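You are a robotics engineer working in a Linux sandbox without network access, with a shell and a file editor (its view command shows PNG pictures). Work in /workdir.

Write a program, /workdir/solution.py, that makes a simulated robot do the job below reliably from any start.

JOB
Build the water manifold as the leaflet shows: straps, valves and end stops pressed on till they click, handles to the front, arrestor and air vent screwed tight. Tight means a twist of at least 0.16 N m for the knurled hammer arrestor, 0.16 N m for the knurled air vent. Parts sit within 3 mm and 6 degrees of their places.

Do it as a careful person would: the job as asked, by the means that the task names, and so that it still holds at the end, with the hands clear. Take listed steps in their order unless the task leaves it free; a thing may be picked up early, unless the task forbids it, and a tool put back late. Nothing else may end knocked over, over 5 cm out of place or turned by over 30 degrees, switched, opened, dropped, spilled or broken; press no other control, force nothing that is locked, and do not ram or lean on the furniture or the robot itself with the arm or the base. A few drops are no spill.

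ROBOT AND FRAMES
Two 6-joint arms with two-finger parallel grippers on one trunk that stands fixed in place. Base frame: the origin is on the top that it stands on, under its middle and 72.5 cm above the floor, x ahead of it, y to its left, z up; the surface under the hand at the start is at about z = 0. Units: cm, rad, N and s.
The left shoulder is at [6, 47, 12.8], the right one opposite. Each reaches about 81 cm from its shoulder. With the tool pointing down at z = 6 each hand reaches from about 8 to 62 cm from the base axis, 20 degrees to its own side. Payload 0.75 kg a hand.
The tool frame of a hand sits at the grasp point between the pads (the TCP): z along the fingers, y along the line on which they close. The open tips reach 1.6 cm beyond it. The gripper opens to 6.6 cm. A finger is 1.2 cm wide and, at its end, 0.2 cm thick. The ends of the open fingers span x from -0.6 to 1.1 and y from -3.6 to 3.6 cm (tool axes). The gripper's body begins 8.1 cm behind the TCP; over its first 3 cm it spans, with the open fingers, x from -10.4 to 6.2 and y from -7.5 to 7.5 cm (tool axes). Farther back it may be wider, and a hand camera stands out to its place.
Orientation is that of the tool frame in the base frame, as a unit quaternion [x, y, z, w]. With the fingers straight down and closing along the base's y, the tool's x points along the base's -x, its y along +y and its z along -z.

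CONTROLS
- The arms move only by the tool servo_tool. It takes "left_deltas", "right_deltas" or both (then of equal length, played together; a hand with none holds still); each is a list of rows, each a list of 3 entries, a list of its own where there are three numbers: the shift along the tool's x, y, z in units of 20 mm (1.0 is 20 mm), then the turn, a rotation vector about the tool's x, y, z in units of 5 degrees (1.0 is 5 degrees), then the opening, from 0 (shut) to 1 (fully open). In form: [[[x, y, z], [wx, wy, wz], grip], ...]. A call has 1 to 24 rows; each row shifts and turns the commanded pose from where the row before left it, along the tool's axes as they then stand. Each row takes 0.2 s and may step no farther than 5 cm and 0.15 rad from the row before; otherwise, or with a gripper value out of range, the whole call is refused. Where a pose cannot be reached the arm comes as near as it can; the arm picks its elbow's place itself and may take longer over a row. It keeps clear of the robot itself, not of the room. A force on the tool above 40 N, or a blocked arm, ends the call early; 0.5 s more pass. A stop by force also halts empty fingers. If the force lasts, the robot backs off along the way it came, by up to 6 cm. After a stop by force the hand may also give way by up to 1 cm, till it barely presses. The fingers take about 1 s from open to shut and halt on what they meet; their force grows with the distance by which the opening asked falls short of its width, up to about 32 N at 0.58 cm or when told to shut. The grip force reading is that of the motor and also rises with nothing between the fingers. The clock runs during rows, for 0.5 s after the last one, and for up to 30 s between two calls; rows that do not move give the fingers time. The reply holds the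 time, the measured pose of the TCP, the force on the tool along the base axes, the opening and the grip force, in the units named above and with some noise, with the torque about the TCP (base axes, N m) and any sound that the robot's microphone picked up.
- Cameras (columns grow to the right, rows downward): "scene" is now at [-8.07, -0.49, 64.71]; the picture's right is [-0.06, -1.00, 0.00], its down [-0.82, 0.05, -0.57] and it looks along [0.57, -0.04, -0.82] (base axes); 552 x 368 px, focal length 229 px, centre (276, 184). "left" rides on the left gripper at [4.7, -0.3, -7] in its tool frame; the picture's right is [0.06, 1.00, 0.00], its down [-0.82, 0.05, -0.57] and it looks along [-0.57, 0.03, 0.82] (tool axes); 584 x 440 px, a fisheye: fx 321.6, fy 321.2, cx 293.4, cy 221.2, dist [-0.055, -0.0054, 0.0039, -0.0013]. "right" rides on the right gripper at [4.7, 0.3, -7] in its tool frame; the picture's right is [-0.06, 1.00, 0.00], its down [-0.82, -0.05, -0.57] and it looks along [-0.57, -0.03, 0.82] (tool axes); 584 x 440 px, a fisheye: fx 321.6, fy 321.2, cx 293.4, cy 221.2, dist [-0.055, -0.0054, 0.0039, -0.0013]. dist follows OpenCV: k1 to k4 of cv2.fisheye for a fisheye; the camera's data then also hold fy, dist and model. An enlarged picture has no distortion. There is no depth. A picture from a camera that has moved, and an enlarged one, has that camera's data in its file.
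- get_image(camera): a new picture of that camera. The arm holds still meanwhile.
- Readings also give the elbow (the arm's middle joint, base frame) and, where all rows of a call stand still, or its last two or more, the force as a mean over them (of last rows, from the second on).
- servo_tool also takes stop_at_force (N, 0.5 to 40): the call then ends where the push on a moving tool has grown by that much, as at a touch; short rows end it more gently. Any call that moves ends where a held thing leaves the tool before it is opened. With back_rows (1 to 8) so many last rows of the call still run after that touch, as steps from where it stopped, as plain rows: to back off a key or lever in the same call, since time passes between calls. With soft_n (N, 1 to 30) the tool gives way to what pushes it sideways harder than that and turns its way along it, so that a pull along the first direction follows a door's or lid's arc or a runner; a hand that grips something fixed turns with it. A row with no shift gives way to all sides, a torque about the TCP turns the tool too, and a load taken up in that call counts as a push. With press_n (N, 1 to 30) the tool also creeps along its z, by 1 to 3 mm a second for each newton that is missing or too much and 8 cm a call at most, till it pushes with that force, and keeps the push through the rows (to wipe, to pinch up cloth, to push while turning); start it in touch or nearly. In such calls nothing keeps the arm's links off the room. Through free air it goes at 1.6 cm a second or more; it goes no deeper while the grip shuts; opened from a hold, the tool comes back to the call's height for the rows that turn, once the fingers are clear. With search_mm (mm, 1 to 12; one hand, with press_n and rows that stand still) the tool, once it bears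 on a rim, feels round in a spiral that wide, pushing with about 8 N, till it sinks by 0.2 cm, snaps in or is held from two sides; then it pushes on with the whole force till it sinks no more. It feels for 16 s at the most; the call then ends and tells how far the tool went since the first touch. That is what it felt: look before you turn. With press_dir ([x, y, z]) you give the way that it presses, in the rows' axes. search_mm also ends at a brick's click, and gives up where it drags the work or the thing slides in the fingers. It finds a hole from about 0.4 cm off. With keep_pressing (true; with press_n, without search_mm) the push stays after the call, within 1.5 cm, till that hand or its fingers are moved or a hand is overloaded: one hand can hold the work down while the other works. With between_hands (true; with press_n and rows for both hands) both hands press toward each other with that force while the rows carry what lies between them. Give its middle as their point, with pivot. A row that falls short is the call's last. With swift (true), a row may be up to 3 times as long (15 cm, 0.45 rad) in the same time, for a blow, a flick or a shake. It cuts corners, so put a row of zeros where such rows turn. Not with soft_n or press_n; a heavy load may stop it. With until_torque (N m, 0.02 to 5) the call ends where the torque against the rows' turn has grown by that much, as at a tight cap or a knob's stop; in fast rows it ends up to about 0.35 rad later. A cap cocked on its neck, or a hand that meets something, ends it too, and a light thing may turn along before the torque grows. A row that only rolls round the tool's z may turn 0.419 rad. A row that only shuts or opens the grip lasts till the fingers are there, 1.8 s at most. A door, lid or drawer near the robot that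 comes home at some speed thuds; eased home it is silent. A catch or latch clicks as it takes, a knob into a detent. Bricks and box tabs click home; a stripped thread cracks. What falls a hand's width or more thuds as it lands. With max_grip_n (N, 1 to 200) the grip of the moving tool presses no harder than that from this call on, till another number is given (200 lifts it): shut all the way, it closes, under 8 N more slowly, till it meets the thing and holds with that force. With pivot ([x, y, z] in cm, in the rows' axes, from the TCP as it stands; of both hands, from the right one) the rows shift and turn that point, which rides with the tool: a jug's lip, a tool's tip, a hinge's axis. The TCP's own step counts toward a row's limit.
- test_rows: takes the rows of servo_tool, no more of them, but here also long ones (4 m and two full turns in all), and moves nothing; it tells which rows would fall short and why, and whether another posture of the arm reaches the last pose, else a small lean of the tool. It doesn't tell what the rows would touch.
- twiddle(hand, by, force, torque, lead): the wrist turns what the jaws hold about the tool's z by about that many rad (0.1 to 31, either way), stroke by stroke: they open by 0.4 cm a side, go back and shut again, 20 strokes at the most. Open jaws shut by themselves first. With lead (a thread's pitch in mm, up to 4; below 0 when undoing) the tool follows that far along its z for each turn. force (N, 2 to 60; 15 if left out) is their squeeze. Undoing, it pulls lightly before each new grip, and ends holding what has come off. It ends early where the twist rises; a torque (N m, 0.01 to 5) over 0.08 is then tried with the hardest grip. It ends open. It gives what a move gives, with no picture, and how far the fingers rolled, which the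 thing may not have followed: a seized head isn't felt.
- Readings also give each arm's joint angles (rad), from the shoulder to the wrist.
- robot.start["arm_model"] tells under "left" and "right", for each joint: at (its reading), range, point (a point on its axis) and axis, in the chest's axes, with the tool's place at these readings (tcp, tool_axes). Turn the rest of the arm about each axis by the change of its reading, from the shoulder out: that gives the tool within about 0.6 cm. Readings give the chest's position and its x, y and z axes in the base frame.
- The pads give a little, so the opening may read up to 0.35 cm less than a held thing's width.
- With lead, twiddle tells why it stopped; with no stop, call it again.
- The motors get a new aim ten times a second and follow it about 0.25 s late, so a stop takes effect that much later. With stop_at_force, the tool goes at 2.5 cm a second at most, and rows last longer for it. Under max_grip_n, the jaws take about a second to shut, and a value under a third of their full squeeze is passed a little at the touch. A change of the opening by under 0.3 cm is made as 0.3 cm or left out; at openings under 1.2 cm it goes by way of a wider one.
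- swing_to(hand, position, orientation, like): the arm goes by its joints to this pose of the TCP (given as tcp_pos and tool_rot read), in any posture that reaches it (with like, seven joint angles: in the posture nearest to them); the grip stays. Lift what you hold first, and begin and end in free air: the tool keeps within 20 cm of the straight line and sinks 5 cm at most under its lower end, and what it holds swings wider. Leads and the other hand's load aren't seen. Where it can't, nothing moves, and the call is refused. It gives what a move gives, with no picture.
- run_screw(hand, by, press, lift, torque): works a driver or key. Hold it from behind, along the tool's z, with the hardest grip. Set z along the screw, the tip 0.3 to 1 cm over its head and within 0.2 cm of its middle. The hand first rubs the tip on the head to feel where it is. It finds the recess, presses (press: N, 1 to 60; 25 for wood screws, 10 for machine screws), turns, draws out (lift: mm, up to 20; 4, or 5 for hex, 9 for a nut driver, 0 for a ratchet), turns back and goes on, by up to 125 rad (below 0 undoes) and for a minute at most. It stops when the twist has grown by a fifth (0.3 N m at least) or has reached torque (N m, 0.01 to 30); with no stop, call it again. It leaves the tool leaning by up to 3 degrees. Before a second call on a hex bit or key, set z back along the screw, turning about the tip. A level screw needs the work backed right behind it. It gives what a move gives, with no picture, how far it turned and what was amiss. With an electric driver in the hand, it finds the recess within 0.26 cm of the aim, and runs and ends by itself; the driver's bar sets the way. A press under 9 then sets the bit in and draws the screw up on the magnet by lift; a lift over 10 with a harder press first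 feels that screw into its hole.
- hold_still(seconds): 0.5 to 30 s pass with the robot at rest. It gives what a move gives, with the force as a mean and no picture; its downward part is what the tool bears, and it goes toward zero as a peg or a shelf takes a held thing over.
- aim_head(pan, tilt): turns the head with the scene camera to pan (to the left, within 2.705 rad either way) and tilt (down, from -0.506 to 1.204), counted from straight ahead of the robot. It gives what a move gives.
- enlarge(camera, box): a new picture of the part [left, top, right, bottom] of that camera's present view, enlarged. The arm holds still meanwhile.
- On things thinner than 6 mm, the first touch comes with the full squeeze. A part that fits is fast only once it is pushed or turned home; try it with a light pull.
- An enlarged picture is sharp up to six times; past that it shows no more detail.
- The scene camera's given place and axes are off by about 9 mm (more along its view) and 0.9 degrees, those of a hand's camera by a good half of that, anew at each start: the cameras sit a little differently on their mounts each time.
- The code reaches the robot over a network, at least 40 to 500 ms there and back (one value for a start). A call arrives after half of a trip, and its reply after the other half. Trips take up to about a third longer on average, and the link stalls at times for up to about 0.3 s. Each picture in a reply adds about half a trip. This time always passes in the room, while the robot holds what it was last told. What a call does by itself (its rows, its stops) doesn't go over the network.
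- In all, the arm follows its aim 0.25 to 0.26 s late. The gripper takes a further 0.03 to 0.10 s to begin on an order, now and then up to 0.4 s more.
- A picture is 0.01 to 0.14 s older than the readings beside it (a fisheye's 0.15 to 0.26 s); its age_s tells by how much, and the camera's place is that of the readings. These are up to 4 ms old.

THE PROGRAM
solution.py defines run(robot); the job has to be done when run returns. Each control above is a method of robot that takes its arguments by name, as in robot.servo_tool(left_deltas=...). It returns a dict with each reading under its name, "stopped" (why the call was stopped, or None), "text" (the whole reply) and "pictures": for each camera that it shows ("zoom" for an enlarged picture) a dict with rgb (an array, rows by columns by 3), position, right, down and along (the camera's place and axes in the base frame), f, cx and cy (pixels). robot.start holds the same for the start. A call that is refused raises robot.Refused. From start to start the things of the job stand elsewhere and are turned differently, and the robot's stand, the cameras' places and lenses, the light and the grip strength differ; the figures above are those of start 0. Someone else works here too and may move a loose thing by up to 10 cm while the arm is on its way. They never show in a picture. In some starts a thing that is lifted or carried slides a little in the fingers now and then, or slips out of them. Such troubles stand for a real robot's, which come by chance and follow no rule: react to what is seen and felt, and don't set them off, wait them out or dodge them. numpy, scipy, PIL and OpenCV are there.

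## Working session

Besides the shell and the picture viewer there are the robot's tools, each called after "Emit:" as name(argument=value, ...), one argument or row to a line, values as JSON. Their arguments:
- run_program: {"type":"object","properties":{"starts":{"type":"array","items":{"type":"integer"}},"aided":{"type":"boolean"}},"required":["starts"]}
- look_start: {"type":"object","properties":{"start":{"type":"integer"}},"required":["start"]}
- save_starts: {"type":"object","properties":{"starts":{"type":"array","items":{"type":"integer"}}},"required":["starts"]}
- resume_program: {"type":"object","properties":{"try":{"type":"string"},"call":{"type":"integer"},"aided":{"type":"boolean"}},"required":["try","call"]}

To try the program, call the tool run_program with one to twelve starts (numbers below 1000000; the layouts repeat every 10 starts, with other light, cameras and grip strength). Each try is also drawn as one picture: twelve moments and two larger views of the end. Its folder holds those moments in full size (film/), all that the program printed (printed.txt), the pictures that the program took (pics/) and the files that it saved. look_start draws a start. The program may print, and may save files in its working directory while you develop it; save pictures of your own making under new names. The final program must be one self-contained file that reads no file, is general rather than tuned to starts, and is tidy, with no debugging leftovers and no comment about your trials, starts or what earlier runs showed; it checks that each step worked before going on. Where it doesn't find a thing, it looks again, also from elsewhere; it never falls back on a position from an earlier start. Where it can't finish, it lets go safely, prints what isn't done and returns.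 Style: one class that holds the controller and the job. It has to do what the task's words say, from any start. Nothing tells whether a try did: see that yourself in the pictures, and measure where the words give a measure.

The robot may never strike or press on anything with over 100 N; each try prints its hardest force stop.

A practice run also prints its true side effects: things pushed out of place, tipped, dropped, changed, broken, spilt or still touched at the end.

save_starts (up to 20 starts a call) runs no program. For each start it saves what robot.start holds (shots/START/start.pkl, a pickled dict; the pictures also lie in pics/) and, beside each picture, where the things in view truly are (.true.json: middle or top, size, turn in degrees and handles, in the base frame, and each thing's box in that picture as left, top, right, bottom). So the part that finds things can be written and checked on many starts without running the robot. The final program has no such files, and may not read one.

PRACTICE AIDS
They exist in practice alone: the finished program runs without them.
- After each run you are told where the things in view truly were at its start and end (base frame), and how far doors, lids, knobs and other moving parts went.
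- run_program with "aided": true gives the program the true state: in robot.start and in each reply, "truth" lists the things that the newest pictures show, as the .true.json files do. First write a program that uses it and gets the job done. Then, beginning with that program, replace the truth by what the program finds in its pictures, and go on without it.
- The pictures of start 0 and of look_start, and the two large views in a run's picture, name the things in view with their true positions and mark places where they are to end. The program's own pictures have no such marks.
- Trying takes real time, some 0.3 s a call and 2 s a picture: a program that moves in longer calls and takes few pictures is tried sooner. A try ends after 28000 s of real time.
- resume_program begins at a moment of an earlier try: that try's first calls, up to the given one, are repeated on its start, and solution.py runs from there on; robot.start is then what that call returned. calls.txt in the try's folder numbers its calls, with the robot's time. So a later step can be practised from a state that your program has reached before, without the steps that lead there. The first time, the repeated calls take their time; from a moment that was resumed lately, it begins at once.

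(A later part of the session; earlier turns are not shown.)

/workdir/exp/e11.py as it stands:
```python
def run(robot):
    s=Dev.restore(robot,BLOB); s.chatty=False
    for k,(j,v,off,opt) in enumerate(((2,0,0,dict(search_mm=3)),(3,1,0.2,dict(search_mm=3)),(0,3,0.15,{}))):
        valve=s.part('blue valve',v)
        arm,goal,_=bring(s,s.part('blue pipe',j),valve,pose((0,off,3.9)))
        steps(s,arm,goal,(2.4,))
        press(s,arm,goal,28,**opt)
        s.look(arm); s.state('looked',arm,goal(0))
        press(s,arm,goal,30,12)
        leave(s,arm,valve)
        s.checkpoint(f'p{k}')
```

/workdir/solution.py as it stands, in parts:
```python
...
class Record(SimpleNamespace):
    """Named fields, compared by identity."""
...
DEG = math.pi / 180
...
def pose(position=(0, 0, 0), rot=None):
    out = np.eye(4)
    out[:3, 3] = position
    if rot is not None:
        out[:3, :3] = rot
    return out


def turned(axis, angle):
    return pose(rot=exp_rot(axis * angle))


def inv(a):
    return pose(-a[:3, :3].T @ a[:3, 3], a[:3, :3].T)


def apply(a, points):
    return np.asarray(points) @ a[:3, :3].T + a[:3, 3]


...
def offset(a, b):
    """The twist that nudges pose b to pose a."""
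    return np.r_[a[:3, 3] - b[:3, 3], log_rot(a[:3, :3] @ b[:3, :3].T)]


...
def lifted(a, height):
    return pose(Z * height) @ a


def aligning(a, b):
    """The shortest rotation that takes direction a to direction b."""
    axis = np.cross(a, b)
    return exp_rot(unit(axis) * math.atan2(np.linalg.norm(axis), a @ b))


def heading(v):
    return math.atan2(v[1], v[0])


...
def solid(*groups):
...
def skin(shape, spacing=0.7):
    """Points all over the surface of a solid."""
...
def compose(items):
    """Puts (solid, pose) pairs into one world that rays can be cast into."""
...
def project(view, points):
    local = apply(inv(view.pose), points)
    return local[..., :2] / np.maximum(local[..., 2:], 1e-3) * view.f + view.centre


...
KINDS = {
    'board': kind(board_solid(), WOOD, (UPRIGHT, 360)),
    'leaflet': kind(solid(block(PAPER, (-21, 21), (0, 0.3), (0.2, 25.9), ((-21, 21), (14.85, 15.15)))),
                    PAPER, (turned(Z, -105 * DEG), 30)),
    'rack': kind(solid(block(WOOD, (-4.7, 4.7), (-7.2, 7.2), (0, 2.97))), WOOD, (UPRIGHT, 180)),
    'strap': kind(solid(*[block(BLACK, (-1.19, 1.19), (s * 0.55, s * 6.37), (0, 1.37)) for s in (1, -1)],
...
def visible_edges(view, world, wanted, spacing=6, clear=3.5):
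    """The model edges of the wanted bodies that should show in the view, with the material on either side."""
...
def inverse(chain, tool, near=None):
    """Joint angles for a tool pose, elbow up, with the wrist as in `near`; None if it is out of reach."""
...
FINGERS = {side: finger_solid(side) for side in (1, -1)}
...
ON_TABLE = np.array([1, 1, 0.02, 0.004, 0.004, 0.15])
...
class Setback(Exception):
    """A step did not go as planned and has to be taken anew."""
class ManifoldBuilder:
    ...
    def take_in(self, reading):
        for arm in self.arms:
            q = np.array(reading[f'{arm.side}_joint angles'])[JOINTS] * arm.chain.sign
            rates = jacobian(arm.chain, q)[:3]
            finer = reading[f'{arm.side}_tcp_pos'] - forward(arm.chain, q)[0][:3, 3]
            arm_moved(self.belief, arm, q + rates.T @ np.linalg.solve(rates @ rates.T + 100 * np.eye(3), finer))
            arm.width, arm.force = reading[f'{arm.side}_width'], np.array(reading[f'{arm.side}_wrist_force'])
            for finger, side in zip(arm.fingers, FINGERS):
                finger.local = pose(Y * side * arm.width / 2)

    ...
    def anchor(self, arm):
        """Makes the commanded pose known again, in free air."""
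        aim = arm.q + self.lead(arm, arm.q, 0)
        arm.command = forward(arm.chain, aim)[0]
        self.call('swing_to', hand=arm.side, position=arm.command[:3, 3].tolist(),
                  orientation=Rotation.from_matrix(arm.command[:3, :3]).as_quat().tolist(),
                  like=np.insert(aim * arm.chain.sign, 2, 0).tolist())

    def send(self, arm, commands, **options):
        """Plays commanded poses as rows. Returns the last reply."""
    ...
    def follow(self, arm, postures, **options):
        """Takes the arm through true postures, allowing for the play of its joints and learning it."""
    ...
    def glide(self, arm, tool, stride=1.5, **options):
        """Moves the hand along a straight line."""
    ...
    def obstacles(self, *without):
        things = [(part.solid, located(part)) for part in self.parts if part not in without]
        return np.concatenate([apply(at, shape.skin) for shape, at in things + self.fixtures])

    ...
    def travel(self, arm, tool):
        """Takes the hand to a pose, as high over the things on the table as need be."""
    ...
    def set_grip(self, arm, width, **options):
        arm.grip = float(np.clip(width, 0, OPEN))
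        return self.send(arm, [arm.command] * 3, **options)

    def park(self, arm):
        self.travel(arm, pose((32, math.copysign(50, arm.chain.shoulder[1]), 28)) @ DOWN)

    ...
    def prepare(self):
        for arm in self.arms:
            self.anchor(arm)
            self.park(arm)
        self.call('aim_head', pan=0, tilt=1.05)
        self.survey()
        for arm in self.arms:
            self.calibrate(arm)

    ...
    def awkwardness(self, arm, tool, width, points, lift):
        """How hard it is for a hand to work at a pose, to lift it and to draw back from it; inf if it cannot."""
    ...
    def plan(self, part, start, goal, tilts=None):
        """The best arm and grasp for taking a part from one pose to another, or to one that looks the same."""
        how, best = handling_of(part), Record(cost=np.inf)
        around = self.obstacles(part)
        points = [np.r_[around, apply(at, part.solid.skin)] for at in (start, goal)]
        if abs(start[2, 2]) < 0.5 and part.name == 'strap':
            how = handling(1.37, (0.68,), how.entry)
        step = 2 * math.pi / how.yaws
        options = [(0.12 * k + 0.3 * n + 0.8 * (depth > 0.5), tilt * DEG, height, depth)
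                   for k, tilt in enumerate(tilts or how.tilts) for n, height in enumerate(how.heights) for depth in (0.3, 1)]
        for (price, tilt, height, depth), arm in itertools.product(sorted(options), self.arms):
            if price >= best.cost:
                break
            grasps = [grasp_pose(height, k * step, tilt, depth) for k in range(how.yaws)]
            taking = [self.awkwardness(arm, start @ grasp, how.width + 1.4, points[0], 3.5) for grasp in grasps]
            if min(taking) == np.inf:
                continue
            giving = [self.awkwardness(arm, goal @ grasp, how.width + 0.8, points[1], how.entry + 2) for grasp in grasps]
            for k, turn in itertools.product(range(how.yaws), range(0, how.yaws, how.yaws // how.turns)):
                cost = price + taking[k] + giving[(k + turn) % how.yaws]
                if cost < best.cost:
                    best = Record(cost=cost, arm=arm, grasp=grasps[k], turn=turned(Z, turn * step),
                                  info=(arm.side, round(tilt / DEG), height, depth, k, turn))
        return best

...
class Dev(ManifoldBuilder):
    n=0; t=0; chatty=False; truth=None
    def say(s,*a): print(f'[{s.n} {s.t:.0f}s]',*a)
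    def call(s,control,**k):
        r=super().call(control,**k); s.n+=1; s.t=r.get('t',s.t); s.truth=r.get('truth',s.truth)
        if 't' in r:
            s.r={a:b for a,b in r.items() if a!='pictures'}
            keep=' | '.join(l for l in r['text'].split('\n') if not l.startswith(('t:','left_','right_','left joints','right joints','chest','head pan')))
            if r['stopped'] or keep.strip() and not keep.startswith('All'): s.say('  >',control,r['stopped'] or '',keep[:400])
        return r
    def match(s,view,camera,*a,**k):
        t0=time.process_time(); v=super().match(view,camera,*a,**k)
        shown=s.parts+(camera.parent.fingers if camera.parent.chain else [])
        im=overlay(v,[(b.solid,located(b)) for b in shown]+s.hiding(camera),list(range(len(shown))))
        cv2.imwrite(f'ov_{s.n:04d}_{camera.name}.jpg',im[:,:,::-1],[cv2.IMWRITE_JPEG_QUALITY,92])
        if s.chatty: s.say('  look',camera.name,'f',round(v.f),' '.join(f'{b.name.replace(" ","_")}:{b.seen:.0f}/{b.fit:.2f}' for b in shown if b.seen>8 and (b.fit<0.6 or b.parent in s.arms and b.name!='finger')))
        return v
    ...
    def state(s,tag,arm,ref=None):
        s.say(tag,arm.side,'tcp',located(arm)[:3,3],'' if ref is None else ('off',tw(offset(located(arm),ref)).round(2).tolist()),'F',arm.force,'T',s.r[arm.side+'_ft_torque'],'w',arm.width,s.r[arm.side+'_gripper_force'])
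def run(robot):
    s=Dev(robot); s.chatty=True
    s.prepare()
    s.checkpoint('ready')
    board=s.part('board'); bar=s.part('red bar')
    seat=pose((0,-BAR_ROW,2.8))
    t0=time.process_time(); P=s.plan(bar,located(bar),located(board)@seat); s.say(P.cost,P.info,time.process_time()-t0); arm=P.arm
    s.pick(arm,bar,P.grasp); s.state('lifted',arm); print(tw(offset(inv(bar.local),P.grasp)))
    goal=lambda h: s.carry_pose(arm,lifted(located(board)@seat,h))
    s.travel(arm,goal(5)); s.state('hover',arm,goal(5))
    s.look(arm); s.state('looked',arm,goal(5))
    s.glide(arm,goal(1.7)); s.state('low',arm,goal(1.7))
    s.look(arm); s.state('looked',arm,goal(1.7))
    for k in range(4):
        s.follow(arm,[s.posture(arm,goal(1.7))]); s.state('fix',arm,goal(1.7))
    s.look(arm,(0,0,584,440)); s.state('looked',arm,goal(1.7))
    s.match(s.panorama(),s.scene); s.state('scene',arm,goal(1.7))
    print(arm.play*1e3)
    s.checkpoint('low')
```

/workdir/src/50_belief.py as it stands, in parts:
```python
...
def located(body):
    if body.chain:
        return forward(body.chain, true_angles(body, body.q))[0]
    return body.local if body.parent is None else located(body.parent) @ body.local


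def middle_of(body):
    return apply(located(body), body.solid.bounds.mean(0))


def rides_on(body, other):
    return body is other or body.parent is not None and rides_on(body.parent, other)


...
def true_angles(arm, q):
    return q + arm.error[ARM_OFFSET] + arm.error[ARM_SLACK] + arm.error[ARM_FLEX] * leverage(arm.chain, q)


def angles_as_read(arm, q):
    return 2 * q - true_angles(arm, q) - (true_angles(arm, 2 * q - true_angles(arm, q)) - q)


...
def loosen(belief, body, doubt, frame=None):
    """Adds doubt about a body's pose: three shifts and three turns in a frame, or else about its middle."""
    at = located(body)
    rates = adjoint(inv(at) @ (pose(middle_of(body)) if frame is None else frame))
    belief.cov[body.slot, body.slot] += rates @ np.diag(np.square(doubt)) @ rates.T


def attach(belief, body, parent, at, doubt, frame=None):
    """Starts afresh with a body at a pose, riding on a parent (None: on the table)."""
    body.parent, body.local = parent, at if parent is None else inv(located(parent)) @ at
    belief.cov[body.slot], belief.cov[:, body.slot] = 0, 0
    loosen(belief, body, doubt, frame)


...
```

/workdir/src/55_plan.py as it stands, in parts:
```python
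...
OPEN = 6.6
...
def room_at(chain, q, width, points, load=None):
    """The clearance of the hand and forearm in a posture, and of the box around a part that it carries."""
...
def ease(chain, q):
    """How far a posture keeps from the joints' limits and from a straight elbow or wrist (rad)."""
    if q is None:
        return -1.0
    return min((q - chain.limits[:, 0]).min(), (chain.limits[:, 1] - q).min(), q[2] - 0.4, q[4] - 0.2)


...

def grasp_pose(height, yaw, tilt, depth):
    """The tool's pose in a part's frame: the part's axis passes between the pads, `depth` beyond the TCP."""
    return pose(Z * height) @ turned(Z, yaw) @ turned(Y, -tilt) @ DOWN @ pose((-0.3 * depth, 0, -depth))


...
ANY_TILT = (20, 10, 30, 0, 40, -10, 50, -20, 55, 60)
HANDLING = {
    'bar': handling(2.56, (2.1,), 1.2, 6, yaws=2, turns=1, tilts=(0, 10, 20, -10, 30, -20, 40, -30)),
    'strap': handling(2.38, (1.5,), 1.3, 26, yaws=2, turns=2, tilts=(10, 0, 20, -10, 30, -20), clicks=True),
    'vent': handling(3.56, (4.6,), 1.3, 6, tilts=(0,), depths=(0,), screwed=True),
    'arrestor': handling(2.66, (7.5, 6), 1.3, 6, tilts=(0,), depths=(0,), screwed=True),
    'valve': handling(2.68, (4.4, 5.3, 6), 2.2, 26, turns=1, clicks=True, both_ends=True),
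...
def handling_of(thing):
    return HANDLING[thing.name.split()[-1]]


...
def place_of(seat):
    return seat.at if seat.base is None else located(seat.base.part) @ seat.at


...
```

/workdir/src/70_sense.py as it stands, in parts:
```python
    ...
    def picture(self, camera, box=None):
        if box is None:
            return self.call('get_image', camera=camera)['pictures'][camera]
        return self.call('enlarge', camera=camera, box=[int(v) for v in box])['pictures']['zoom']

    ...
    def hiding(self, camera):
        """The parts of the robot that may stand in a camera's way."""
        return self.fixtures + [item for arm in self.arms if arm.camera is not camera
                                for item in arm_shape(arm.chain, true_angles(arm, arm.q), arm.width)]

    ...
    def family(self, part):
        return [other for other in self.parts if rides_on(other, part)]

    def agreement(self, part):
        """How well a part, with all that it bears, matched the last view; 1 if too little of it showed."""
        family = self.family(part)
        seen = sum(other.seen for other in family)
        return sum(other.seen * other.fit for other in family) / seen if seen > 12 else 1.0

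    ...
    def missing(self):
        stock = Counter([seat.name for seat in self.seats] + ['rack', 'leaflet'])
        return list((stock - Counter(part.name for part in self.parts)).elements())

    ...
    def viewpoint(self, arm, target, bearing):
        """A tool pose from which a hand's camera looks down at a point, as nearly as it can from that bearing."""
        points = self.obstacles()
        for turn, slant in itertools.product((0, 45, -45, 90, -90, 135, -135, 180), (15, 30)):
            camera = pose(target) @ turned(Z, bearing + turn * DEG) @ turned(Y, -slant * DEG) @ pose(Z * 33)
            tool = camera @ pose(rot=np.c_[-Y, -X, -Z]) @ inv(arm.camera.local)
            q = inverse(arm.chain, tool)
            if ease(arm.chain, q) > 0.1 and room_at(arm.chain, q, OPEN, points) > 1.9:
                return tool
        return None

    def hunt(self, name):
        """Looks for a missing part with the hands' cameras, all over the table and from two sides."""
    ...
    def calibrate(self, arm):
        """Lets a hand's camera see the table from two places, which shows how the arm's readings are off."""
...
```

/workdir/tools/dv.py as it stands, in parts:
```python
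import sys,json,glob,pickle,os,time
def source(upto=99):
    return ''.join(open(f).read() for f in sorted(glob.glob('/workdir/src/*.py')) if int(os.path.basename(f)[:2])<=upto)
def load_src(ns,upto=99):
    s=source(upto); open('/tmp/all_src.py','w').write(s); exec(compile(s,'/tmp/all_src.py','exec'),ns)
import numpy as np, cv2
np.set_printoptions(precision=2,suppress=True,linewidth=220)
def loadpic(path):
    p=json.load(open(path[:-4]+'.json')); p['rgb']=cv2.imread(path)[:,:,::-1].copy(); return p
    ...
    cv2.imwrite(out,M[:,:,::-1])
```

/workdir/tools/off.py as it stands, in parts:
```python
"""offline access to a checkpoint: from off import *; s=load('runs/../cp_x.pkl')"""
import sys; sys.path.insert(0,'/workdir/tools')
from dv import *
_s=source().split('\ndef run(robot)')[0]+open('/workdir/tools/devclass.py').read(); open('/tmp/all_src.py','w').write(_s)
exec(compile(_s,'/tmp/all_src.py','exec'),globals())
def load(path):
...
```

```bash
cd /workdir; python3 - <<'E'
def sub(f,a,b):
    s=open(f).read(); assert a in s,(f,a); open(f,'w').write(s.replace(a,b,1))
sub('/workdir/src/50_belief.py','''    return 2 * q - true_angles(arm, q) - (true_angles(arm, 2 * q - true_angles(arm, q)) - q)''','''    guess = 2 * q - true_angles(arm, q)
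    return guess + q - true_angles(arm, guess)''')
sub('/workdir/src/70_sense.py','np.c_[-Y, -X, -Z]','np.c_[Y, X, -Z]')
sub('/workdir/src/55_plan.py','''def grasp_pose(''','''def awkwardness(chain, tool, width, points, lift):
    """How hard it is for a hand to work at a pose, to lift it and to draw back from it; inf if it cannot."""
    postures = []
    for at in (tool, lifted(tool, lift), tool @ pose(-Z * 5)):
        postures.append(inverse(chain, at))
        if ease(chain, postures[-1]) < 0.03:
            return np.inf
    room = room_at(chain, postures[0], width, points)
    if room >= 0.15:
        room = min(room + 0.3, *(room_at(chain, q, width, points) for q in postures[1:]))
    if room < 0.15:
        return np.inf
    cramped = 4 * max(0.3 - min(ease(chain, q) for q in postures), 0) + 2 * max(0.9 - room, 0)
    return cramped + 0.1 * abs(postures[0][3]) + 0.05 * abs(postures[0][5])


def grasp_pose(''')
E
cat > src/80_job.py <<'E'

    # ------------------------------------------------------------ planning

    def plan(self, part, start, goal, bound=np.inf, **limits):
        """The best arm and grasp for taking a part from one pose to another, or to one that looks the same."""
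        how, best = Record(**{**vars(handling_of(part)), **limits}), Record(cost=bound, arm=None)
        around = self.obstacles(part)
        points = [np.r_[around, apply(at, part.solid.skin)] for at in (start, goal)]
        step = 2 * math.pi / how.yaws
        options = [(0.12 * k + 0.3 * n + 0.8 * (depth > 0.5), tilt * DEG, height, depth)
                   for k, tilt in enumerate(how.tilts) for n, height in enumerate(how.heights) for depth in how.depths]
        for (price, tilt, height, depth), arm in itertools.product(sorted(options), self.arms):
            if price >= best.cost:
                break
            grasps = [grasp_pose(height, k * step, tilt, depth) for k in range(how.yaws)]
            if all(inverse(arm.chain, goal @ grasp) is None for grasp in grasps):
                continue
            taking = [awkwardness(arm.chain, start @ grasp, how.width + 1.4, points[0], 3.5) for grasp in grasps]
            if price + min(taking) >= best.cost:
                continue
            giving = [awkwardness(arm.chain, goal @ grasp, how.width + 0.8, points[1], how.entry + 2) for grasp in grasps]
            for k, turn in itertools.product(range(how.yaws), range(0, how.yaws, how.yaws // how.turns)):
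                cost = price + taking[k] + giving[(k + turn) % how.yaws]
                if cost < best.cost:
                    best = Record(cost=cost, arm=arm, part=part, start=start, grasp=grasps[k],
                                  goal=goal @ turned(Z, turn * step))
        return best

    def ways_up(self, part):
        """The poses that a part may be taken to have: a lying valve or pipe can go on with either end."""
        at = located(part)
        if handling_of(part).both_ends and abs(at[2, 2]) < 0.5:
            return [at, at @ pose(Z * part.solid.bounds[:, 2].max()) @ turned(Y, math.pi)]
        return [at]

    def free_spots(self, part):
        """Poses in which a part could stand on the table with room around it, the nearest first."""
        others = cKDTree(self.obstacles(part)[:, :2])
        facing, here = turned(Z, heading(located(self.board)[:3, 0])), middle_of(part)
        spots = []
        for x, y in itertools.product(range(14, 55, 3), range(-36, 37, 3)):
            at = pose((x, y, 0)) @ facing
            room = others.query(apply(at, part.solid.skin[::5])[:, :2])[0].min()
            if room > 2:
                spots.append((np.linalg.norm(at[:3, 3] - here) - 6 * min(room, 5), at))
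        chosen = []
        for _, at in sorted(spots, key=lambda spot: spot[0]):
            if all(np.linalg.norm(at[:3, 3] - other[:3, 3]) > 8 for other in chosen):
                chosen.append(at)
        return chosen

    def plan_detour(self, part, goal=None):
        """A move to a free spot on the table, from which the part can go on to the goal."""
        how = handling_of(part)
        limits = dict(tilts=ANY_TILT, depths=(0.3, 1), turns=how.yaws, entry=1)
        for spot in self.free_spots(part):
            if goal is None or self.plan(part, spot, goal).arm:
                move = min((self.plan(part, start, spot, **limits) for start in self.ways_up(part)), key=lambda m: m.cost)
                if move.arm and (goal is None or self.plan(part, move.goal, goal).arm):
                    return move
        return None

    def best_turn(self, arm, place, turns, lift):
        """Of the poses that look the same at a place, the one that the hand reaches best with its load; or None."""
        part, around = arm.load, self.obstacles(arm.load)
        options = [place @ turned(Z, 2 * math.pi * k / turns) for k in range(turns)]
        costs = [awkwardness(arm.chain, at @ inv(part.local), arm.width + 0.8, around, lift) for at in options]
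        return options[np.argmin(costs)] if min(costs) < np.inf else None

    # ------------------------------------------------------------ handling

    def grasp(self, arm, part, grasp):
        """Brings the hand to a part and shuts it on it."""
        how = handling_of(part)
        needed = [other for other in (part.parent, part) if other and not rides_on(other, self.board)] or [self.board]
        arm.grip = min(how.width + 1.8, OPEN)
        self.travel(arm, located(part) @ grasp @ pose(-Z * 5))
        self.look(arm, *needed)
        self.glide(arm, located(part) @ grasp)
        self.look(arm, *needed)
        self.shut_on(arm, part, grasp)

    def shut_on(self, arm, part, grasp):
        self.settle(arm, located(part) @ grasp, 0.12)
        self.set_grip(arm, 0)
        if not -0.5 < arm.width - handling_of(part).width < 0.25:
            raise Setback(f'the grip missed the {part.name}')

    def pick(self, move):
        arm, part = move.arm, move.part
        if not np.allclose(move.start, located(part), atol=0.5):
            attach(self.belief, part, None, move.start, ON_TABLE * 0.3)
        self.grasp(arm, part, move.grasp)
        tool = located(arm)
        held = inv(tool) @ located(part)
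        centred = pose(-Y * apply(held, Z * move.grasp[2, 3])[1]) @ held
        attach(self.belief, part, arm, tool @ centred, (0.1, 0.05, 0.1, 0.012, 0.02, 0.02), tool)
        arm.load = part
        self.glide(arm, lifted(tool, 4))
        self.check_load(arm)
        self.look(arm)

    def check_load(self, arm):
        if arm.width < handling_of(arm.load).width - 0.7:
            name = arm.load.name
            self.refuted.append(middle_of(arm.load))
            self.forget(arm.load)
            raise Setback(f'the {name} has left the fingers')

    def lower(self, arm, place, entry, *needed):
        """Brings the load straight over a place, which may ride on a part, and down to its entry."""
        part = arm.load

        def tool_at(height):
            return lifted(place(), height) @ inv(part.local)

        self.travel(arm, tool_at(entry + 3))
        self.check_load(arm)
        self.look(arm, *needed)
        self.glide(arm, tool_at(entry + 0.7))
        self.look(arm, *needed)
        foot = part.solid.bounds[::2] * (1, 1, 0)
        self.settle(arm, tool_at(entry + 0.45), 0.14 if 'bar' in part.name else 0.09, apply(part.local, foot))
        for height in np.arange(entry + 0.1, 0.2 if 'bar' in part.name else entry - 0.1, -0.3):
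            self.follow(arm, [inverse(arm.chain, tool_at(height))])

    def height_over(self, arm, place):
        return (located(arm) @ arm.load.local)[2, 3] - place[2, 3]

    def release(self, arm, part):
        self.anchor(arm)
        self.set_grip(arm, handling_of(part).width + 1)

    def withdraw(self, arm):
        self.glide(arm, located(arm) @ pose(-Z * 5))

    def put_down(self, arm, spots):
        """Stands the load on the table, at the first of the spots that the hand can reach."""
        part = arm.load
        places = (self.best_turn(arm, spot, handling_of(part).yaws, 3) for spot in spots)
        place = next((at for at in places if at is not None), None)
        if place is None:
            raise Setback(f'there is no place to put the {part.name} down')
        self.lower(arm, lambda: place, 0.3)
        self.press(arm, 3, 6)
        at = located(part)
        standing = pose(at[:3, 3] * (1, 1, 0), aligning(at[:3, 2], Z) @ at[:3, :3])
        attach(self.belief, part, None, standing, ON_TABLE * 0.3)
        arm.load = None
        self.release(arm, part)
        self.withdraw(arm)
        self.look(arm, part)

    # ------------------------------------------------------------ fitting the parts

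    def loose(self):
        seated = [seat.part for seat in self.seats]
        return [part for part in self.parts if part not in seated and part.name.split()[-1] in HANDLING]

    def fetch(self, seat):
        """Takes a part for a seat into a hand. One that cannot go straight there is first stood elsewhere."""
        for _ in range(4):
            parts = [part for part in self.loose() if part.name == seat.name]
            if not parts:
                raise Setback(f'no {seat.name} is to be seen')
            move = Record(cost=np.inf, arm=None)
            for part in parts:
                for start in self.ways_up(part):
                    better = self.plan(part, start, place_of(seat), move.cost)
                    move = better if better.arm else move
            if move.arm:
                self.pick(move)
                return move.arm
            in_the_way = sorted((part for part in self.loose() if part not in parts),
                                key=lambda part: np.linalg.norm(middle_of(part) - middle_of(parts[0])))
            detours = itertools.chain((self.plan_detour(part, place_of(seat)) for part in parts),
                                      map(self.plan_detour, in_the_way[:2]))
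            move = next(filter(None, detours), None)
            if move is None:
                break
            self.pick(move)
            self.put_down(move.arm, [move.goal, *self.free_spots(move.part)])
        raise Setback(f'no hand can take the {seat.name} to its place')

    def engage(self, arm, seat):
        """Sets the load onto its seat with a light push."""
        part, how, base = arm.load, handling_of(seat), seat.base.part
        for attempt in range(3):
            place = self.best_turn(arm, place_of(seat), how.turns, how.entry + 2)
            if place is None:
                break
            local = inv(located(base)) @ place
            self.lower(arm, lambda: located(base) @ local, how.entry, self.board)
            self.clicked = False
            self.press(arm, min(how.force, 10), 8, **({'search_mm': 4} if attempt else {}))
            self.check_load(arm)
            if self.height_over(arm, place_of(seat)) < how.entry - 0.35:
                seat.part, seat.at, arm.load = part, local, None
                attach(self.belief, part, base, lifted(place_of(seat), 0.55 * how.screwed), (0.03,) * 3 + (0.003,) * 3)
                return
            self.anchor(arm)
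            self.glide(arm, lifted(located(arm), 3))
        self.put_down(arm, self.free_spots(part))
        raise Setback(f'the {part.name} did not go on')

    def press_home(self, arm, seat):
        how = handling_of(seat)
        if how.clicks:
            for force in (how.force, how.force, 30, 30, 30):
                if not self.clicked:
                    self.press(arm, force, 6)
        else:
            self.press(arm, how.force, 4)
        self.release(arm, seat.part)
        return self.clicked or not how.clicks

    def roll_range(self, arm, part):
        """The widest span of the last joint in which the hand touches nothing."""
        q, points = true_angles(arm, arm.q), self.obstacles(part)
        angles = np.linspace(-2.8, 2.8, 29)
        free = [room_at(arm.chain, np.r_[q[:5], angle], arm.width + 1, points) > 0.2 for angle in angles]
        spans = [list(group) for ok, group in itertools.groupby(zip(free, angles), lambda item: item[0]) if ok]
        if not spans or max(map(len, spans)) < 8:
            raise Setback(f'there is no room to turn the {part.name}')
        span = max(spans, key=len)
        return span[0][1], span[-1][1]

    def screw_home(self, arm, seat):
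        """Runs a part down its thread stroke by stroke, following it with a light push, and tightens it."""
        part, how = seat.part, handling_of(seat)
        low, high = self.roll_range(arm, part)
        for _ in range(int(32 / (high - 0.7 - low)) + 1):
            axis = inv(located(arm)) @ located(part)
            aligned = np.linalg.norm(apply(axis, [Z * 0, Z * 8])[:, :2], axis=1).max() < 0.4
            if aligned and low - 0.2 < arm.q[5] < high - 1.2:
                begin = arm.q[5]
                stopped = self.roll(arm, high - 0.7 - begin, 0.3, press_n=4, until_torque=0.2)
                part.local = lifted(part.local, -min(0.029 * (arm.q[5] - begin), max(part.local[2, 3] - seat.at[2, 3], 0)))
                if stopped and self.tighten(arm):
                    self.release(arm, part)
                    return True
            self.release(arm, part)
            self.roll(arm, low - arm.q[5])
            loosen(self.belief, part, (0.02, 0.02, 0.1, 0, 0, 0))
            self.look(arm, self.board)
            held = inv(located(part)) @ located(arm)
            self.shut_on(arm, part, pose(Z * how.heights[0], aligning(held[:3, 2], -Z) @ held[:3, :3]))
        self.release(arm, part)
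        return False

    def tighten(self, arm):
        """Turns on in small steps until the wrist bears the full twist; its own friction adds about 0.08 N m."""
        for _ in range(10):
            if arm.q[5] > 2.9:
                break
            self.send(arm, [arm.command @ turned(Z, 0.07)] * 3)
            if arm.twist > TIGHT + 0.08:
                return True
        return arm.twist > TIGHT

    def misfit(self, seat):
        """How far any corner of a part is from where it belongs."""
        corners = seat.part.solid.bounds
        return np.linalg.norm(apply(located(seat.part), corners) - apply(place_of(seat), corners), axis=1).max()

    def fill(self, seat):
        """Fits a part into a seat, or takes it up where an earlier attempt ended, and checks it."""
        how = handling_of(seat)
        if seat.part is None:
            arm = next((arm for arm in self.arms if arm.load), None)
            if arm and arm.load.name != seat.name:
                self.put_down(arm, self.free_spots(arm.load))
            arm = arm if arm and arm.load else self.fetch(seat)
            self.engage(arm, seat)
        else:
            move = self.plan(seat.part, located(seat.part), place_of(seat), turns=1)
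            if not move.arm:
                raise Setback(f'no hand can get at the {seat.name}')
            arm = move.arm
            self.grasp(arm, seat.part, move.grasp)
            self.settle(arm, place_of(seat) @ move.grasp, 0.08, apply(inv(move.grasp), seat.part.solid.bounds))
        part = seat.part
        home = self.screw_home(arm, seat) if how.screwed else self.press_home(arm, seat)
        self.withdraw(arm)
        size = np.ptp(part.solid.bounds, axis=0).max()
        loosen(self.belief, part, (0.06, 0.06, 0.3, 0.1 / size, 0.3 / size, 0.05 * (how.turns == 1) * (size < 10)), located(part))
        self.look(arm, self.board)
        if part.seen > 12 and part.fit < 0.35 and not (home and (how.clicks or how.screwed)):
            self.refuted.append(middle_of(part))
            self.forget(part)
            raise Setback(f'the {seat.name} has not stayed in its place')
        if not home or self.misfit(seat) > 0.28 and not (how.clicks or how.screwed):
            if 'bar' in seat.name:
                seat.part = None
            raise Setback(f'the {seat.name} is not home')
        seat.done = True

    def recover(self, seat):
        """Takes the hands out of the way and has a new look at everything."""
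        for arm in self.arms:
            if not arm.parked:
                self.anchor(arm)
                if not arm.load and not arm.grip:
                    self.set_grip(arm, max(arm.width + 1, 3))
                self.park(arm)
        self.survey()
        for name in dict.fromkeys(['board', seat.name]):
            self.hunt(name)

    def finish(self, seat):
        """Tries a step several times. Returns whether it is done."""
        for attempt in range(6):
            try:
                if attempt:
                    self.recover(seat)
                if not self.board:
                    raise Setback('the board is not to be seen')
                if not seat.done:
                    self.fill(seat)
                return True
            except Setback as setback:
                print(f'{seat.name}: {setback}')
                for arm in self.arms:
                    if arm.load and arm.width < handling_of(arm.load).width - 0.7:
                        self.refuted.append(middle_of(arm.load))
                        self.forget(arm.load)
        return False

    def prepare(self):
        for arm in self.arms:
            self.anchor(arm)
            self.park(arm)
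        self.call('aim_head', pan=0, tilt=1.05)
        self.survey()
        for arm in self.arms:
            self.calibrate(arm)
        for name in self.missing():
            if name != 'leaflet':
                self.hunt(name)

    def wind_up(self):
        for arm in self.arms:
            try:
                self.anchor(arm)
                if arm.load:
                    self.put_down(arm, self.free_spots(arm.load))
                elif not arm.grip:
                    self.set_grip(arm, arm.width + 1)
                self.park(arm)
            except Setback as setback:
                print(f'{arm.side} hand: {setback}')

    def build(self):
        try:
            self.prepare()
        except Setback as setback:
            print(f'looking around: {setback}')
        for seat in self.seats:
            if not self.finish(seat):
                break
        self.wind_up()
        undone = [seat.name for seat in self.seats if not seat.done]
        print('Not done: ' + ', '.join(undone) if undone else 'The manifold is built.')


def run(robot):
    ManifoldBuilder(robot).build()
E
cat > tools/devclass.py <<'E'


# ======== DEV
import pickle, time, zlib, base64, sys, traceback
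np.set_printoptions(precision=2, suppress=True, linewidth=220)
import types
sys.modules['devrec']=types.ModuleType('devrec'); sys.modules['devrec'].Record=Record; Record.__module__='devrec'
def overlay(view,items,wanted=None,spacing=4,col=(255,0,255)):
    w=compose(items); e=visible_edges(view,w,list(range(len(items))) if wanted is None else wanted,spacing,1.0)
    im=np.clip(view.rgb*1.25,0,255).astype(np.uint8)
    q=np.round(project(view,e.point)).astype(int); im[q[:,1],q[:,0]]=col
    return im
def tw(t): return np.r_[t[:3],t[3:]/DEG]
def ls(t): return '['+' '.join(f'{v:.2f}' for v in t)+']'
class Dev(ManifoldBuilder):
    n=0; t=0; truth=None; view=None; seat=None
    def say(s,*a):
        with open('log.txt','a') as f: print(f'[{s.n} {s.t:.0f}s]',*a,file=f)
    def call(s,control,**k):
        s.n+=1; r=super().call(control,**k); s.t=r.get('t',s.t); s.truth=r.get('truth',s.truth)
        if 't' in r:
            s.r={a:b for a,b in r.items() if a!='pictures'}
            keep=' | '.join(l for l in r['text'].split('\n') if not l.startswith(('t:','left_','right_','left joints','right joints','chest','head pan','stopped')))
            if r['stopped'] or keep.strip() and not keep.startswith('All'): s.say('  >',control,r['stopped'] or '',keep[:200],r.get('heard',''))
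        return r
    def draw(s,view,camera):
        shown=s.shown(camera); view.pose=located(camera)
        im=overlay(view,[(b.solid,located(b)) for b in shown]+s.hiding(camera),list(range(len(shown))))
        cv2.imwrite(f'ov_{s.n:04d}_{camera.name}.jpg',im[:,:,::-1],[cv2.IMWRITE_JPEG_QUALITY,88])
    def hand_view(s,arm): s.view=super().hand_view(arm); return s.view
    def panorama(s): s.view=super().panorama(); return s.view
    def poor(s,lim=0.5): return ' '.join(f'{b.name.replace(" ","_")}:{b.seen:.0f}/{b.fit:.2f}' for b in s.parts if b.seen>12 and b.fit<lim and b.name!='leaflet')
    def look(s,arm,*needed):
        l0=arm.load.local.copy() if arm.load else None; n0=[located(p) for p in needed]; load=arm.load
        try: super().look(arm,*needed)
        finally:
            s.draw(s.view,arm.camera)
            s.say('  look',' '.join(f'{p.name.replace(" ","_")} {sum(o.seen for o in s.family(p)):.0f}/{s.agreement(p):.2f}'+(f' moved {ls(tw(offset(located(p),a)))}' if np.abs(offset(located(p),a)[:3]).max()>0.25 else '') for p,a in zip(needed,n0)),
                  f'load {load.seen:.0f}/{load.fit:.2f} '+(f'slid {ls(tw(offset(inv(l0),inv(load.local))))}' if np.abs(offset(load.local,l0)[:3]).max()>0.25 else '') if load else '','| poor',s.poor())
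    def survey(s):
        t0=time.process_time(); super().survey(); s.draw(s.view,s.scene); s.say('SURVEY',f'{time.process_time()-t0:.0f}s missing',s.missing(),'poor',s.poor(0.55))
    def seek(s,view,camera):
        super().seek(view,camera); s.draw(view,camera)
    def add_part(s,name,at,*a):
        p=super().add_part(name,at,*a); s.say('  found',name,ls(middle_of(p)),'up',round(at[2,2],1),'yaw',round(heading(at[:3,0])/DEG)); return p
    def forget(s,part): s.say('  forget',part.name,ls(middle_of(part)),f'{part.seen:.0f}/{part.fit:.2f}'); super().forget(part)
    def pick(s,move):
        g=move.grasp; s.say('PICK',move.part.name,ls(middle_of(move.part)),move.arm.side,f'cost {move.cost:.2f} tilt {math.degrees(math.acos(-g[2,2])):.0f} h {g[2,3]:.1f}')
        super().pick(move); s.say('  in hand',ls(tw(offset(inv(move.part.local),g))),'w',move.arm.width,'grip',s.r[move.arm.side+'_gripper_force'])
    def settle(s,arm,tool,*a):
        n=s.n; super().settle(arm,tool,*a); s.say('  settled',s.n-n,ls(tw(offset(located(arm),tool))))
    def press(s,arm,force,rows,**k):
        a=located(arm); super().press(arm,force,rows,**k)
        s.say('  press',force,k or '','went',ls(tw(offset(located(arm),a))),'over',round(s.height_over(arm,place_of(s.seat)),2) if arm.load else '','F',s.r[arm.side+'_wrist_force'],'w',arm.width)
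    def roll(s,arm,angle,*a,**k):
        q=arm.q[5]; r=super().roll(arm,angle,*a,**k)
        if k: s.say(f'  stroke {arm.q[5]-q:.2f} T {arm.twist}')
        return r
    def tighten(s,arm):
        q=arm.q[5]; r=super().tighten(arm); s.say(f'  tighten {arm.q[5]-q:.2f} T {arm.twist}',r); return r
    def fill(s,seat):
        s.seat=seat; s.say('FILL',s.seats.index(seat),seat.name)
        try: super().fill(seat)
        except Setback as e: s.say('SETBACK',e); raise
        s.say('DONE',seat.name,f'misfit {s.misfit(seat):.2f}',ls(tw(offset(seat.part.local,seat.at))),f'{seat.part.seen:.0f}/{seat.part.fit:.2f}')
    def recover(s,seat):
        try: super().recover(seat)
        except Setback as e: s.say('SETBACK in recover',e); raise
    def finish(s,seat):
        if not seat.done: s.checkpoint(f'{s.seats.index(seat):02d}')
        return super().finish(seat)
    def checkpoint(s,tag):
        d={a:b for a,b in s.__dict__.items() if a not in('robot','view')}
        things=[b for b in s.belief.bodies if b.__dict__.get('name') in KINDS]
        for p in things: p.solid=None
        pickle.dump(d,open(f'cp_{tag}_{s.n}.pkl','wb'))
        for p in things: p.solid=KINDS[p.name].solid
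    @classmethod
    def restore(cls,robot,blob):
        s=cls.__new__(cls); s.__dict__.update(pickle.loads(zlib.decompress(base64.b64decode(blob)))); s.robot=robot
        for p in s.belief.bodies:
            if p.__dict__.get('name') in KINDS: p.solid=KINDS[p.name].solid
        for a in s.arms:
            for f,sh in zip(a.fingers,FINGERS.values()): f.solid=sh
        s.prepare=lambda: None
        return s
    def part(s,name,k=0): return [p for p in s.parts if p.name==name][k]
    def state(s,tag,arm,ref=None):
        s.say(tag,arm.side,'tcp',located(arm)[:3,3],'' if ref is None else ('off',tw(offset(located(arm),ref)).round(2).tolist()),'F',s.r[arm.side+'_wrist_force'],'T',s.r[arm.side+'_ft_torque'],'w',arm.width,s.r[arm.side+'_gripper_force'])
def run(robot):
    s=Dev.restore(robot,BLOB) if 'BLOB' in globals() else Dev(robot)
    s.__dict__.pop('prepare',None) if 'BLOB' not in globals() else None
    try: s.build()
    except Exception: s.say(traceback.format_exc()); raise
E
python3 - <<'E'
s=open('/workdir/tools/devclass.py').read()
s=s.replace("if a not in('robot','view')","if a not in('robot','view','prepare')").replace("    s.__dict__.pop('prepare',None) if 'BLOB' not in globals() else None\n","")
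open('/workdir/tools/devclass.py','w').write(s)
E
cat > tools/build.py <<'E'
"""build.py [dev] [experiment.py] [checkpoint.pkl] -> solution.py"""
import sys,zlib,base64; sys.path.insert(0,'/workdir/tools')
from dv import source
s=source()
if len(sys.argv)>1:
    s=s.split('\ndef run(robot)')[0]+open('/workdir/tools/devclass.py').read()
    for a in sys.argv[1:]:
        if a.endswith('.pkl'): s+='\nBLOB='+repr(base64.b64encode(zlib.compress(open(a,'rb').read())))+'\n'
        if a.endswith('.py'): s+=open(a).read()
compile(s,'solution.py','exec'); open('/workdir/solution.py','w').write(s); print(len(s.splitlines()),'lines')
E
python3 tools/build.py dev; python3 -m pyflakes solution.py 2>&1 | head
```

```text
1873 lines
python3.13: No module named pyflakes
```

Emit:
run_program(
  starts=[0],
)

```text
start 0: the program ran to its end; ended at 527 s after 306 calls; force stops 0; side effects: none; picture: runs/024_start0/film.png
truly, at the start (base frame, cm): blue manifold bar middle [51.1, -7.0, 2.4], turned -90.0 degrees; blue pex pipe middle [43.0, 32.7, 4.9], turned -90.0 degrees; blue pex pipe middle [48.0, 32.7, 4.9], turned -90.0 degrees; blue pex pipe middle [53.0, 32.8, 4.9], turned -90.0 degrees; blue pex pipe middle [43.0, 27.7, 4.9], turned -90.0 degrees; red manifold bar middle [44.5, 1.5, 2.4], turned -87.0 degrees; red pex pipe middle [48.0, 27.7, 4.9], turned -90.0 degrees; red pex pipe middle [53.0, 27.8, 4.9], turned -90.0 degrees; blue shut-off valve middle [19.9, 21.1, 3.1], turned -82.0 degrees; blue shut-off valve middle [25.6, 27.8, 3.1], turned -75.0 degrees; blue shut-off valve middle [16.6, 26.7, 3.1], turned -68.0 degrees; blue shut-off valve middle [32.9, 25.1, 3.1], turned -98.0 degrees; knurled hammer arrestor middle [41.7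, -25.2, 5.4], turned -74.0 degrees; red shut-off valve middle [17.1, -17.0, 3.1], turned -81.0 degrees; red shut-off valve middle [23.1, -31.4, 3.1], turned -83.0 degrees; brass end stop middle [23.3, -24.1, 1.5], turned -93.0 degrees
truly, at the end (base frame, cm): blue manifold bar middle [36.2, 0.0, 5.4], turned -90.0 degrees; blue pex pipe middle [43.0, 32.7, 4.9], turned -90.0 degrees; blue pex pipe middle [48.0, 32.7, 4.9], turned -90.0 degrees; blue pex pipe middle [53.0, 32.8, 4.9], turned -90.0 degrees; blue pex pipe middle [43.0, 27.7, 4.9], turned -90.0 degrees; red manifold bar middle [27.8, 0.0, 5.4], turned -90.0 degrees; red pex pipe middle [48.0, 27.7, 4.9], turned -90.0 degrees; red pex pipe middle [53.0, 27.8, 4.9], turned -90.0 degrees; blue shut-off valve middle [35.5, 5.4, 8.7], turned -91.0 degrees; blue shut-off valve middle [35.5, 0.0, 8.7], turned -90.0 degrees; blue shut-off valve middle [12.7, 25.0, 2.0], turned -69.0 degrees; blue shut-off valve middle [35.5, -5.4, 8.7], turned -90.0 degrees; knurled hammer arrestor middle [36.2, -10.8, 11.0], turned -74.0 degrees; red shut-off valve middle [17.1, -17.0, 3.1], turned -81.0 degrees; red shut-off valve middle [23.1, -31.4, 3.1], turned -83.0 degrees; brass end stop middle [23.3, -24.1, 1.5], turned -93.0 degrees
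strap: the strap is not where it was thought to be
blue valve: the grip missed the blue valve
blue valve: swing_to was refused: it found no way there; nothing moved
blue valve: swing_to was refused: it found no way there; nothing moved
blue valve: swing_to was refused: it found no way there; nothing moved
blue valve: swing_to was refused: it found no way there; nothing moved
blue valve: swing_to was refused: it found no way there; nothing moved
left hand: swing_to was refused: it found no way there; nothing moved
Not done: blue valve, red valve, red valve, end stop, end stop, blue pipe, blue pipe, blue pipe, blue pipe, red pipe, red pipe
```

```bash
cd /workdir; cut -c1-200 runs/024_start0/log.txt | head -120
```

```text
[10 10s]   found board [31.12 -1.07 3.35] up 1.0 yaw -91
[10 10s]   found blue bar [50.37 -8.20 2.36] up 1.0 yaw -91
[10 10s]   found red bar [43.74 0.50 2.36] up 1.0 yaw -87
[10 10s]   found rack [47.60 28.94 1.48] up 1.0 yaw 90
[10 10s]   found blue pipe [42.61 31.51 4.90] up 1.0 yaw 90
[10 10s]   found blue pipe [47.61 31.48 4.90] up 1.0 yaw 90
[10 10s]   found blue pipe [52.61 31.45 4.90] up 1.0 yaw 90
[10 10s]   found red pipe [52.58 26.45 4.90] up 1.0 yaw 90
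[10 10s]   found blue pipe [42.58 26.51 4.90] up 1.0 yaw 90
[10 10s]   found red pipe [47.58 26.48 4.90] up 1.0 yaw 90
[10 10s]   found leaflet [62.43 0.23 13.05] up 1.0 yaw -103
[10 10s]   found strap [36.78 38.50 0.69] up 1.0 yaw 9
[10 10s]   found strap [33.50 -39.31 0.69] up 1.0 yaw 165
[10 10s]   found arrestor [40.88 -26.20 5.34] up 1.0 yaw 0
[10 10s]   found red valve [22.08 -32.09 3.00] up 1.0 yaw -83
[10 10s]   found blue valve [32.74 24.26 3.00] up 1.0 yaw -98
[10 10s]   found blue valve [25.35 27.10 3.00] up 1.0 yaw -74
[10 10s]   found blue valve [16.37 26.04 3.00] up 1.0 yaw -72
[10 10s]   found blue valve [19.68 20.59 3.00] up 1.0 yaw -81
[10 10s]   found red valve [16.24 -17.62 3.00] up 1.0 yaw -83
[10 10s]   found end stop [22.33 -24.86 1.47] up 1.0 yaw 0
[10 10s]   found end stop [31.10 -26.56 1.47] up 1.0 yaw 0
[10 10s]   found vent [39.91 -32.89 3.58] up 1.0 yaw 0
[10 10s] SURVEY 18s missing [] poor 
[19 46s] FILL 1 blue bar
[19 46s] PICK blue bar [50.63 -7.96 2.36] right cost 0.69 tilt 10 h 2.4
[21 50s]   look blue_bar 307/0.75  | poor board:25/0.48
[23 53s]   look blue_bar 362/0.69  | poor 
[26 57s]   settled 3 [0.01 0.12 -0.05 0.10 -0.14 0.03]
[29 61s]   look  load 351/0.66  | poor 
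[29 61s]   in hand [-0.09 0.01 -0.04 0.25 0.11 0.08] w 2.55 grip 32.0
[31 64s]   look board 73/0.81 load 325/0.65  | poor 
[33 67s]   look board 112/0.77 load 332/0.66  | poor 
[35 71s]   settled 2 [0.03 0.03 0.28 0.10 -0.01 -0.16]
[40 77s]   press 6  went [-0.00 0.00 -0.27 0.14 -0.12 -0.06] over -0.02 F [0.8, 1.1, 5.2] w 2.55
[41 78s]   press 6  went [0.00 0.00 0.00 0.00 0.00 0.00] over  F [0.8, 0.8, 3.4] w 2.55
[45 82s]   look board 550/0.76  | poor 
[45 82s] DONE blue bar misfit 0.04 [-0.02 0.00 -0.00 -0.06 0.03 -0.09] 289/0.78
[45 82s] FILL 2 red bar
[45 82s] PICK red bar [44.24 0.90 2.33] left cost 0.65 tilt 10 h 2.4
[48 93s]   look red_bar 334/0.74  | poor 
[50 96s]   look red_bar 394/0.72  | poor 
[51 98s]   settled 1 [-0.09 0.04 -0.15 0.17 0.15 -0.36]
[54 101s]   look  load 386/0.74  | poor 
[54 101s]   in hand [-0.00 0.01 0.02 0.07 0.01 -0.35] w 2.55 grip 32.0
[56 105s]   look board 214/0.74 load 351/0.78  | poor 
[58 108s]   look board 172/0.76 load 368/0.78  | poor 
[58 108s]   settled 0 [-0.03 0.07 0.00 0.37 0.10 0.05]
[63 116s]   press 6  went [0.00 -0.00 -0.35 -0.01 -0.07 0.01] over -0.05 F [-1.7, 3.1, 3.7] w 2.55
[64 118s]   press 6  went [0.00 0.00 0.00 0.00 0.00 0.00] over  F [-0.8, 2.7, 3.9] w 2.55
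[68 122s]   look board 589/0.76  | poor 
[68 122s] DONE red bar misfit 0.11 [0.01 0.03 0.04 0.01 0.24 0.01] 301/0.80
[68 122s] FILL 3 strap
[68 122s] PICK strap [34.19 -39.12 0.68] right cost 1.38 tilt 10 h 2.5
[71 131s]   look strap 124/0.70  | poor 
[73 133s]   look strap 159/0.72  | poor 
[73 133s]   settled 0 [0.03 0.00 0.02 -0.03 -0.15 -0.39]
[76 137s]   look  load 148/0.83  | poor 
[76 137s]   in hand [0.01 -0.00 -0.09 0.01 -0.34 -0.57] w 2.29 grip 31.7
[78 142s]   look board 201/0.74 load 147/0.80  | poor 
[80 144s]   look board 135/0.72 load 150/0.77  | poor 
[82 147s]   settled 2 [0.03 0.00 -0.16 -0.14 0.04 0.05]
[84 150s]   > servo_tool  heard: snap snap
[84 150s]   press 10  went [-0.04 0.16 -1.28 0.74 -0.68 0.19] over 0.14 F [-3.7, -4.7, 12.5] w 2.29
[88 154s]   look board 333/0.77  | poor 
[88 154s] DONE strap misfit 0.13 [-0.04 -0.02 -0.06 0.54 -0.05 0.01] 64/0.84
[88 154s] FILL 4 strap
[88 154s] PICK strap [37.05 39.04 0.68] left cost 1.37 tilt 10 h 2.5
[91 162s]   forget strap [37.05 39.04 0.68] 0/0.00
[91 162s]   found strap [33.59 41.69 0.69] up 1.0 yaw 6
[91 162s]   look strap 0/1.00  | poor rack:24/0.44
[91 162s] SETBACK the strap is not where it was thought to be
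[98 166s]   forget strap [33.40 41.71 0.68] 55/0.07
[98 166s]   found strap [29.68 44.02 0.69] up 1.0 yaw 11
[98 166s] SURVEY 3s missing [] poor 
[98 166s] FILL 4 strap
[98 166s] PICK strap [29.79 44.09 0.69] left cost 1.36 tilt 10 h 2.5
[100 172s]   look strap 129/0.74  | poor 
[102 175s]   look strap 182/0.78  | poor 
[102 175s]   settled 0 [-0.07 0.00 -0.08 0.07 0.45 0.30]
[105 179s]   look  load 167/0.86  | poor 
[105 179s]   in hand [-0.07 -0.01 -0.09 0.14 0.59 0.25] w 2.29 grip 31.8
[107 184s]   look board 244/0.75 load 165/0.85  | poor 
[109 187s]   look board 178/0.77 load 167/0.85  | poor 
[112 191s]   settled 3 [-0.05 0.03 -0.10 0.28 -0.02 -0.21]
[114 194s]   press 10  went [0.01 -0.02 -1.37 -0.45 -0.14 0.27] over 0.09 F [-2.3, 1.9, 10.6] w 2.29
[115 196s]   > servo_tool  heard: snap snap
[115 196s]   press 26  went [-0.05 0.01 -0.15 -0.21 -0.14 -0.09] over  F [-9.3, 8.1, 27.0] w 2.29
[119 200s]   look board 445/0.77  | poor 
[119 200s] DONE strap misfit 0.09 [0.05 -0.01 -0.05 0.20 0.06 0.06] 126/0.84
[119 200s] FILL 5 vent
[119 200s] PICK vent [40.47 -32.62 3.57] right cost 0.90 tilt 0 h 4.6
[122 208s]   look vent 108/0.73  | poor 
[124 211s]   look vent 173/0.73  | poor 
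[125 212s]   settled 1 [0.04 -0.01 -0.08 -0.11 0.17 0.11]
[128 216s]   look  load 169/0.70  | poor 
[128 216s]   in hand [-0.04 -0.04 -0.21 -0.44 0.52 0.13] w 3.46 grip 32.2
[130 221s]   look board 368/0.79 load 162/0.72  | poor 
[132 224s]   look board 410/0.79 load 155/0.68  | poor 
[133 227s]   settled 1 [0.02 -0.03 -0.07 -0.29 0.08 -0.02]
[135 230s]   press 6  went [0.00 -0.05 -0.74 0.62 -0.40 -0.03] over 0.52 F [-0.4, -1.0, 9.0] w 3.46
[136 232s]   stroke 2.05 T 0.05
[140 237s]   look board 550/0.68  | poor 
[142 240s]   settled 2 [-0.06 0.08 0.05 0.13 -0.14 0.12]
[144 246s]   stroke 4.88 T 0.09
[148 251s]   look board 556/0.67  | poor 
[148 251s]   settled 0 [-0.09 -0.01 0.15 -0.01 0.25 -0.00]
[150 258s]   stroke 4.89 T 0.08
[154 264s]   look board 553/0.66  | poor 
[155 266s]   settled 1 [0.04 -0.08 -0.05 -0.05 0.22 0.04]
[157 272s]   stroke 4.88 T 0.07
[161 277s]   look board 534/0.66  | poor 
[161 277s]   settled 0 [-0.05 0.05 -0.08 -0.07 -0.03 0.00]
[163 282s]   > servo_tool stopped in row 9 (right hand): the torque grew by the amount asked; the commanded pose is now the measured one  
[164 283s]   stroke 2.11 T 0.18
[168 288s]   tighten 0.27 T 0.43 True
[172 292s]   look board 831/0.78  | poor 
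[172 292s] DONE vent misfit 0.12 [-0.01 -0.03 -0.02 0.60 0.41 0.00] 100/0.75
[172 292s] FILL 6 arrestor
[172 292s] PICK arrestor [41.34 -25.80 5.34] right cost 1.43 tilt 0 h 7.5
```

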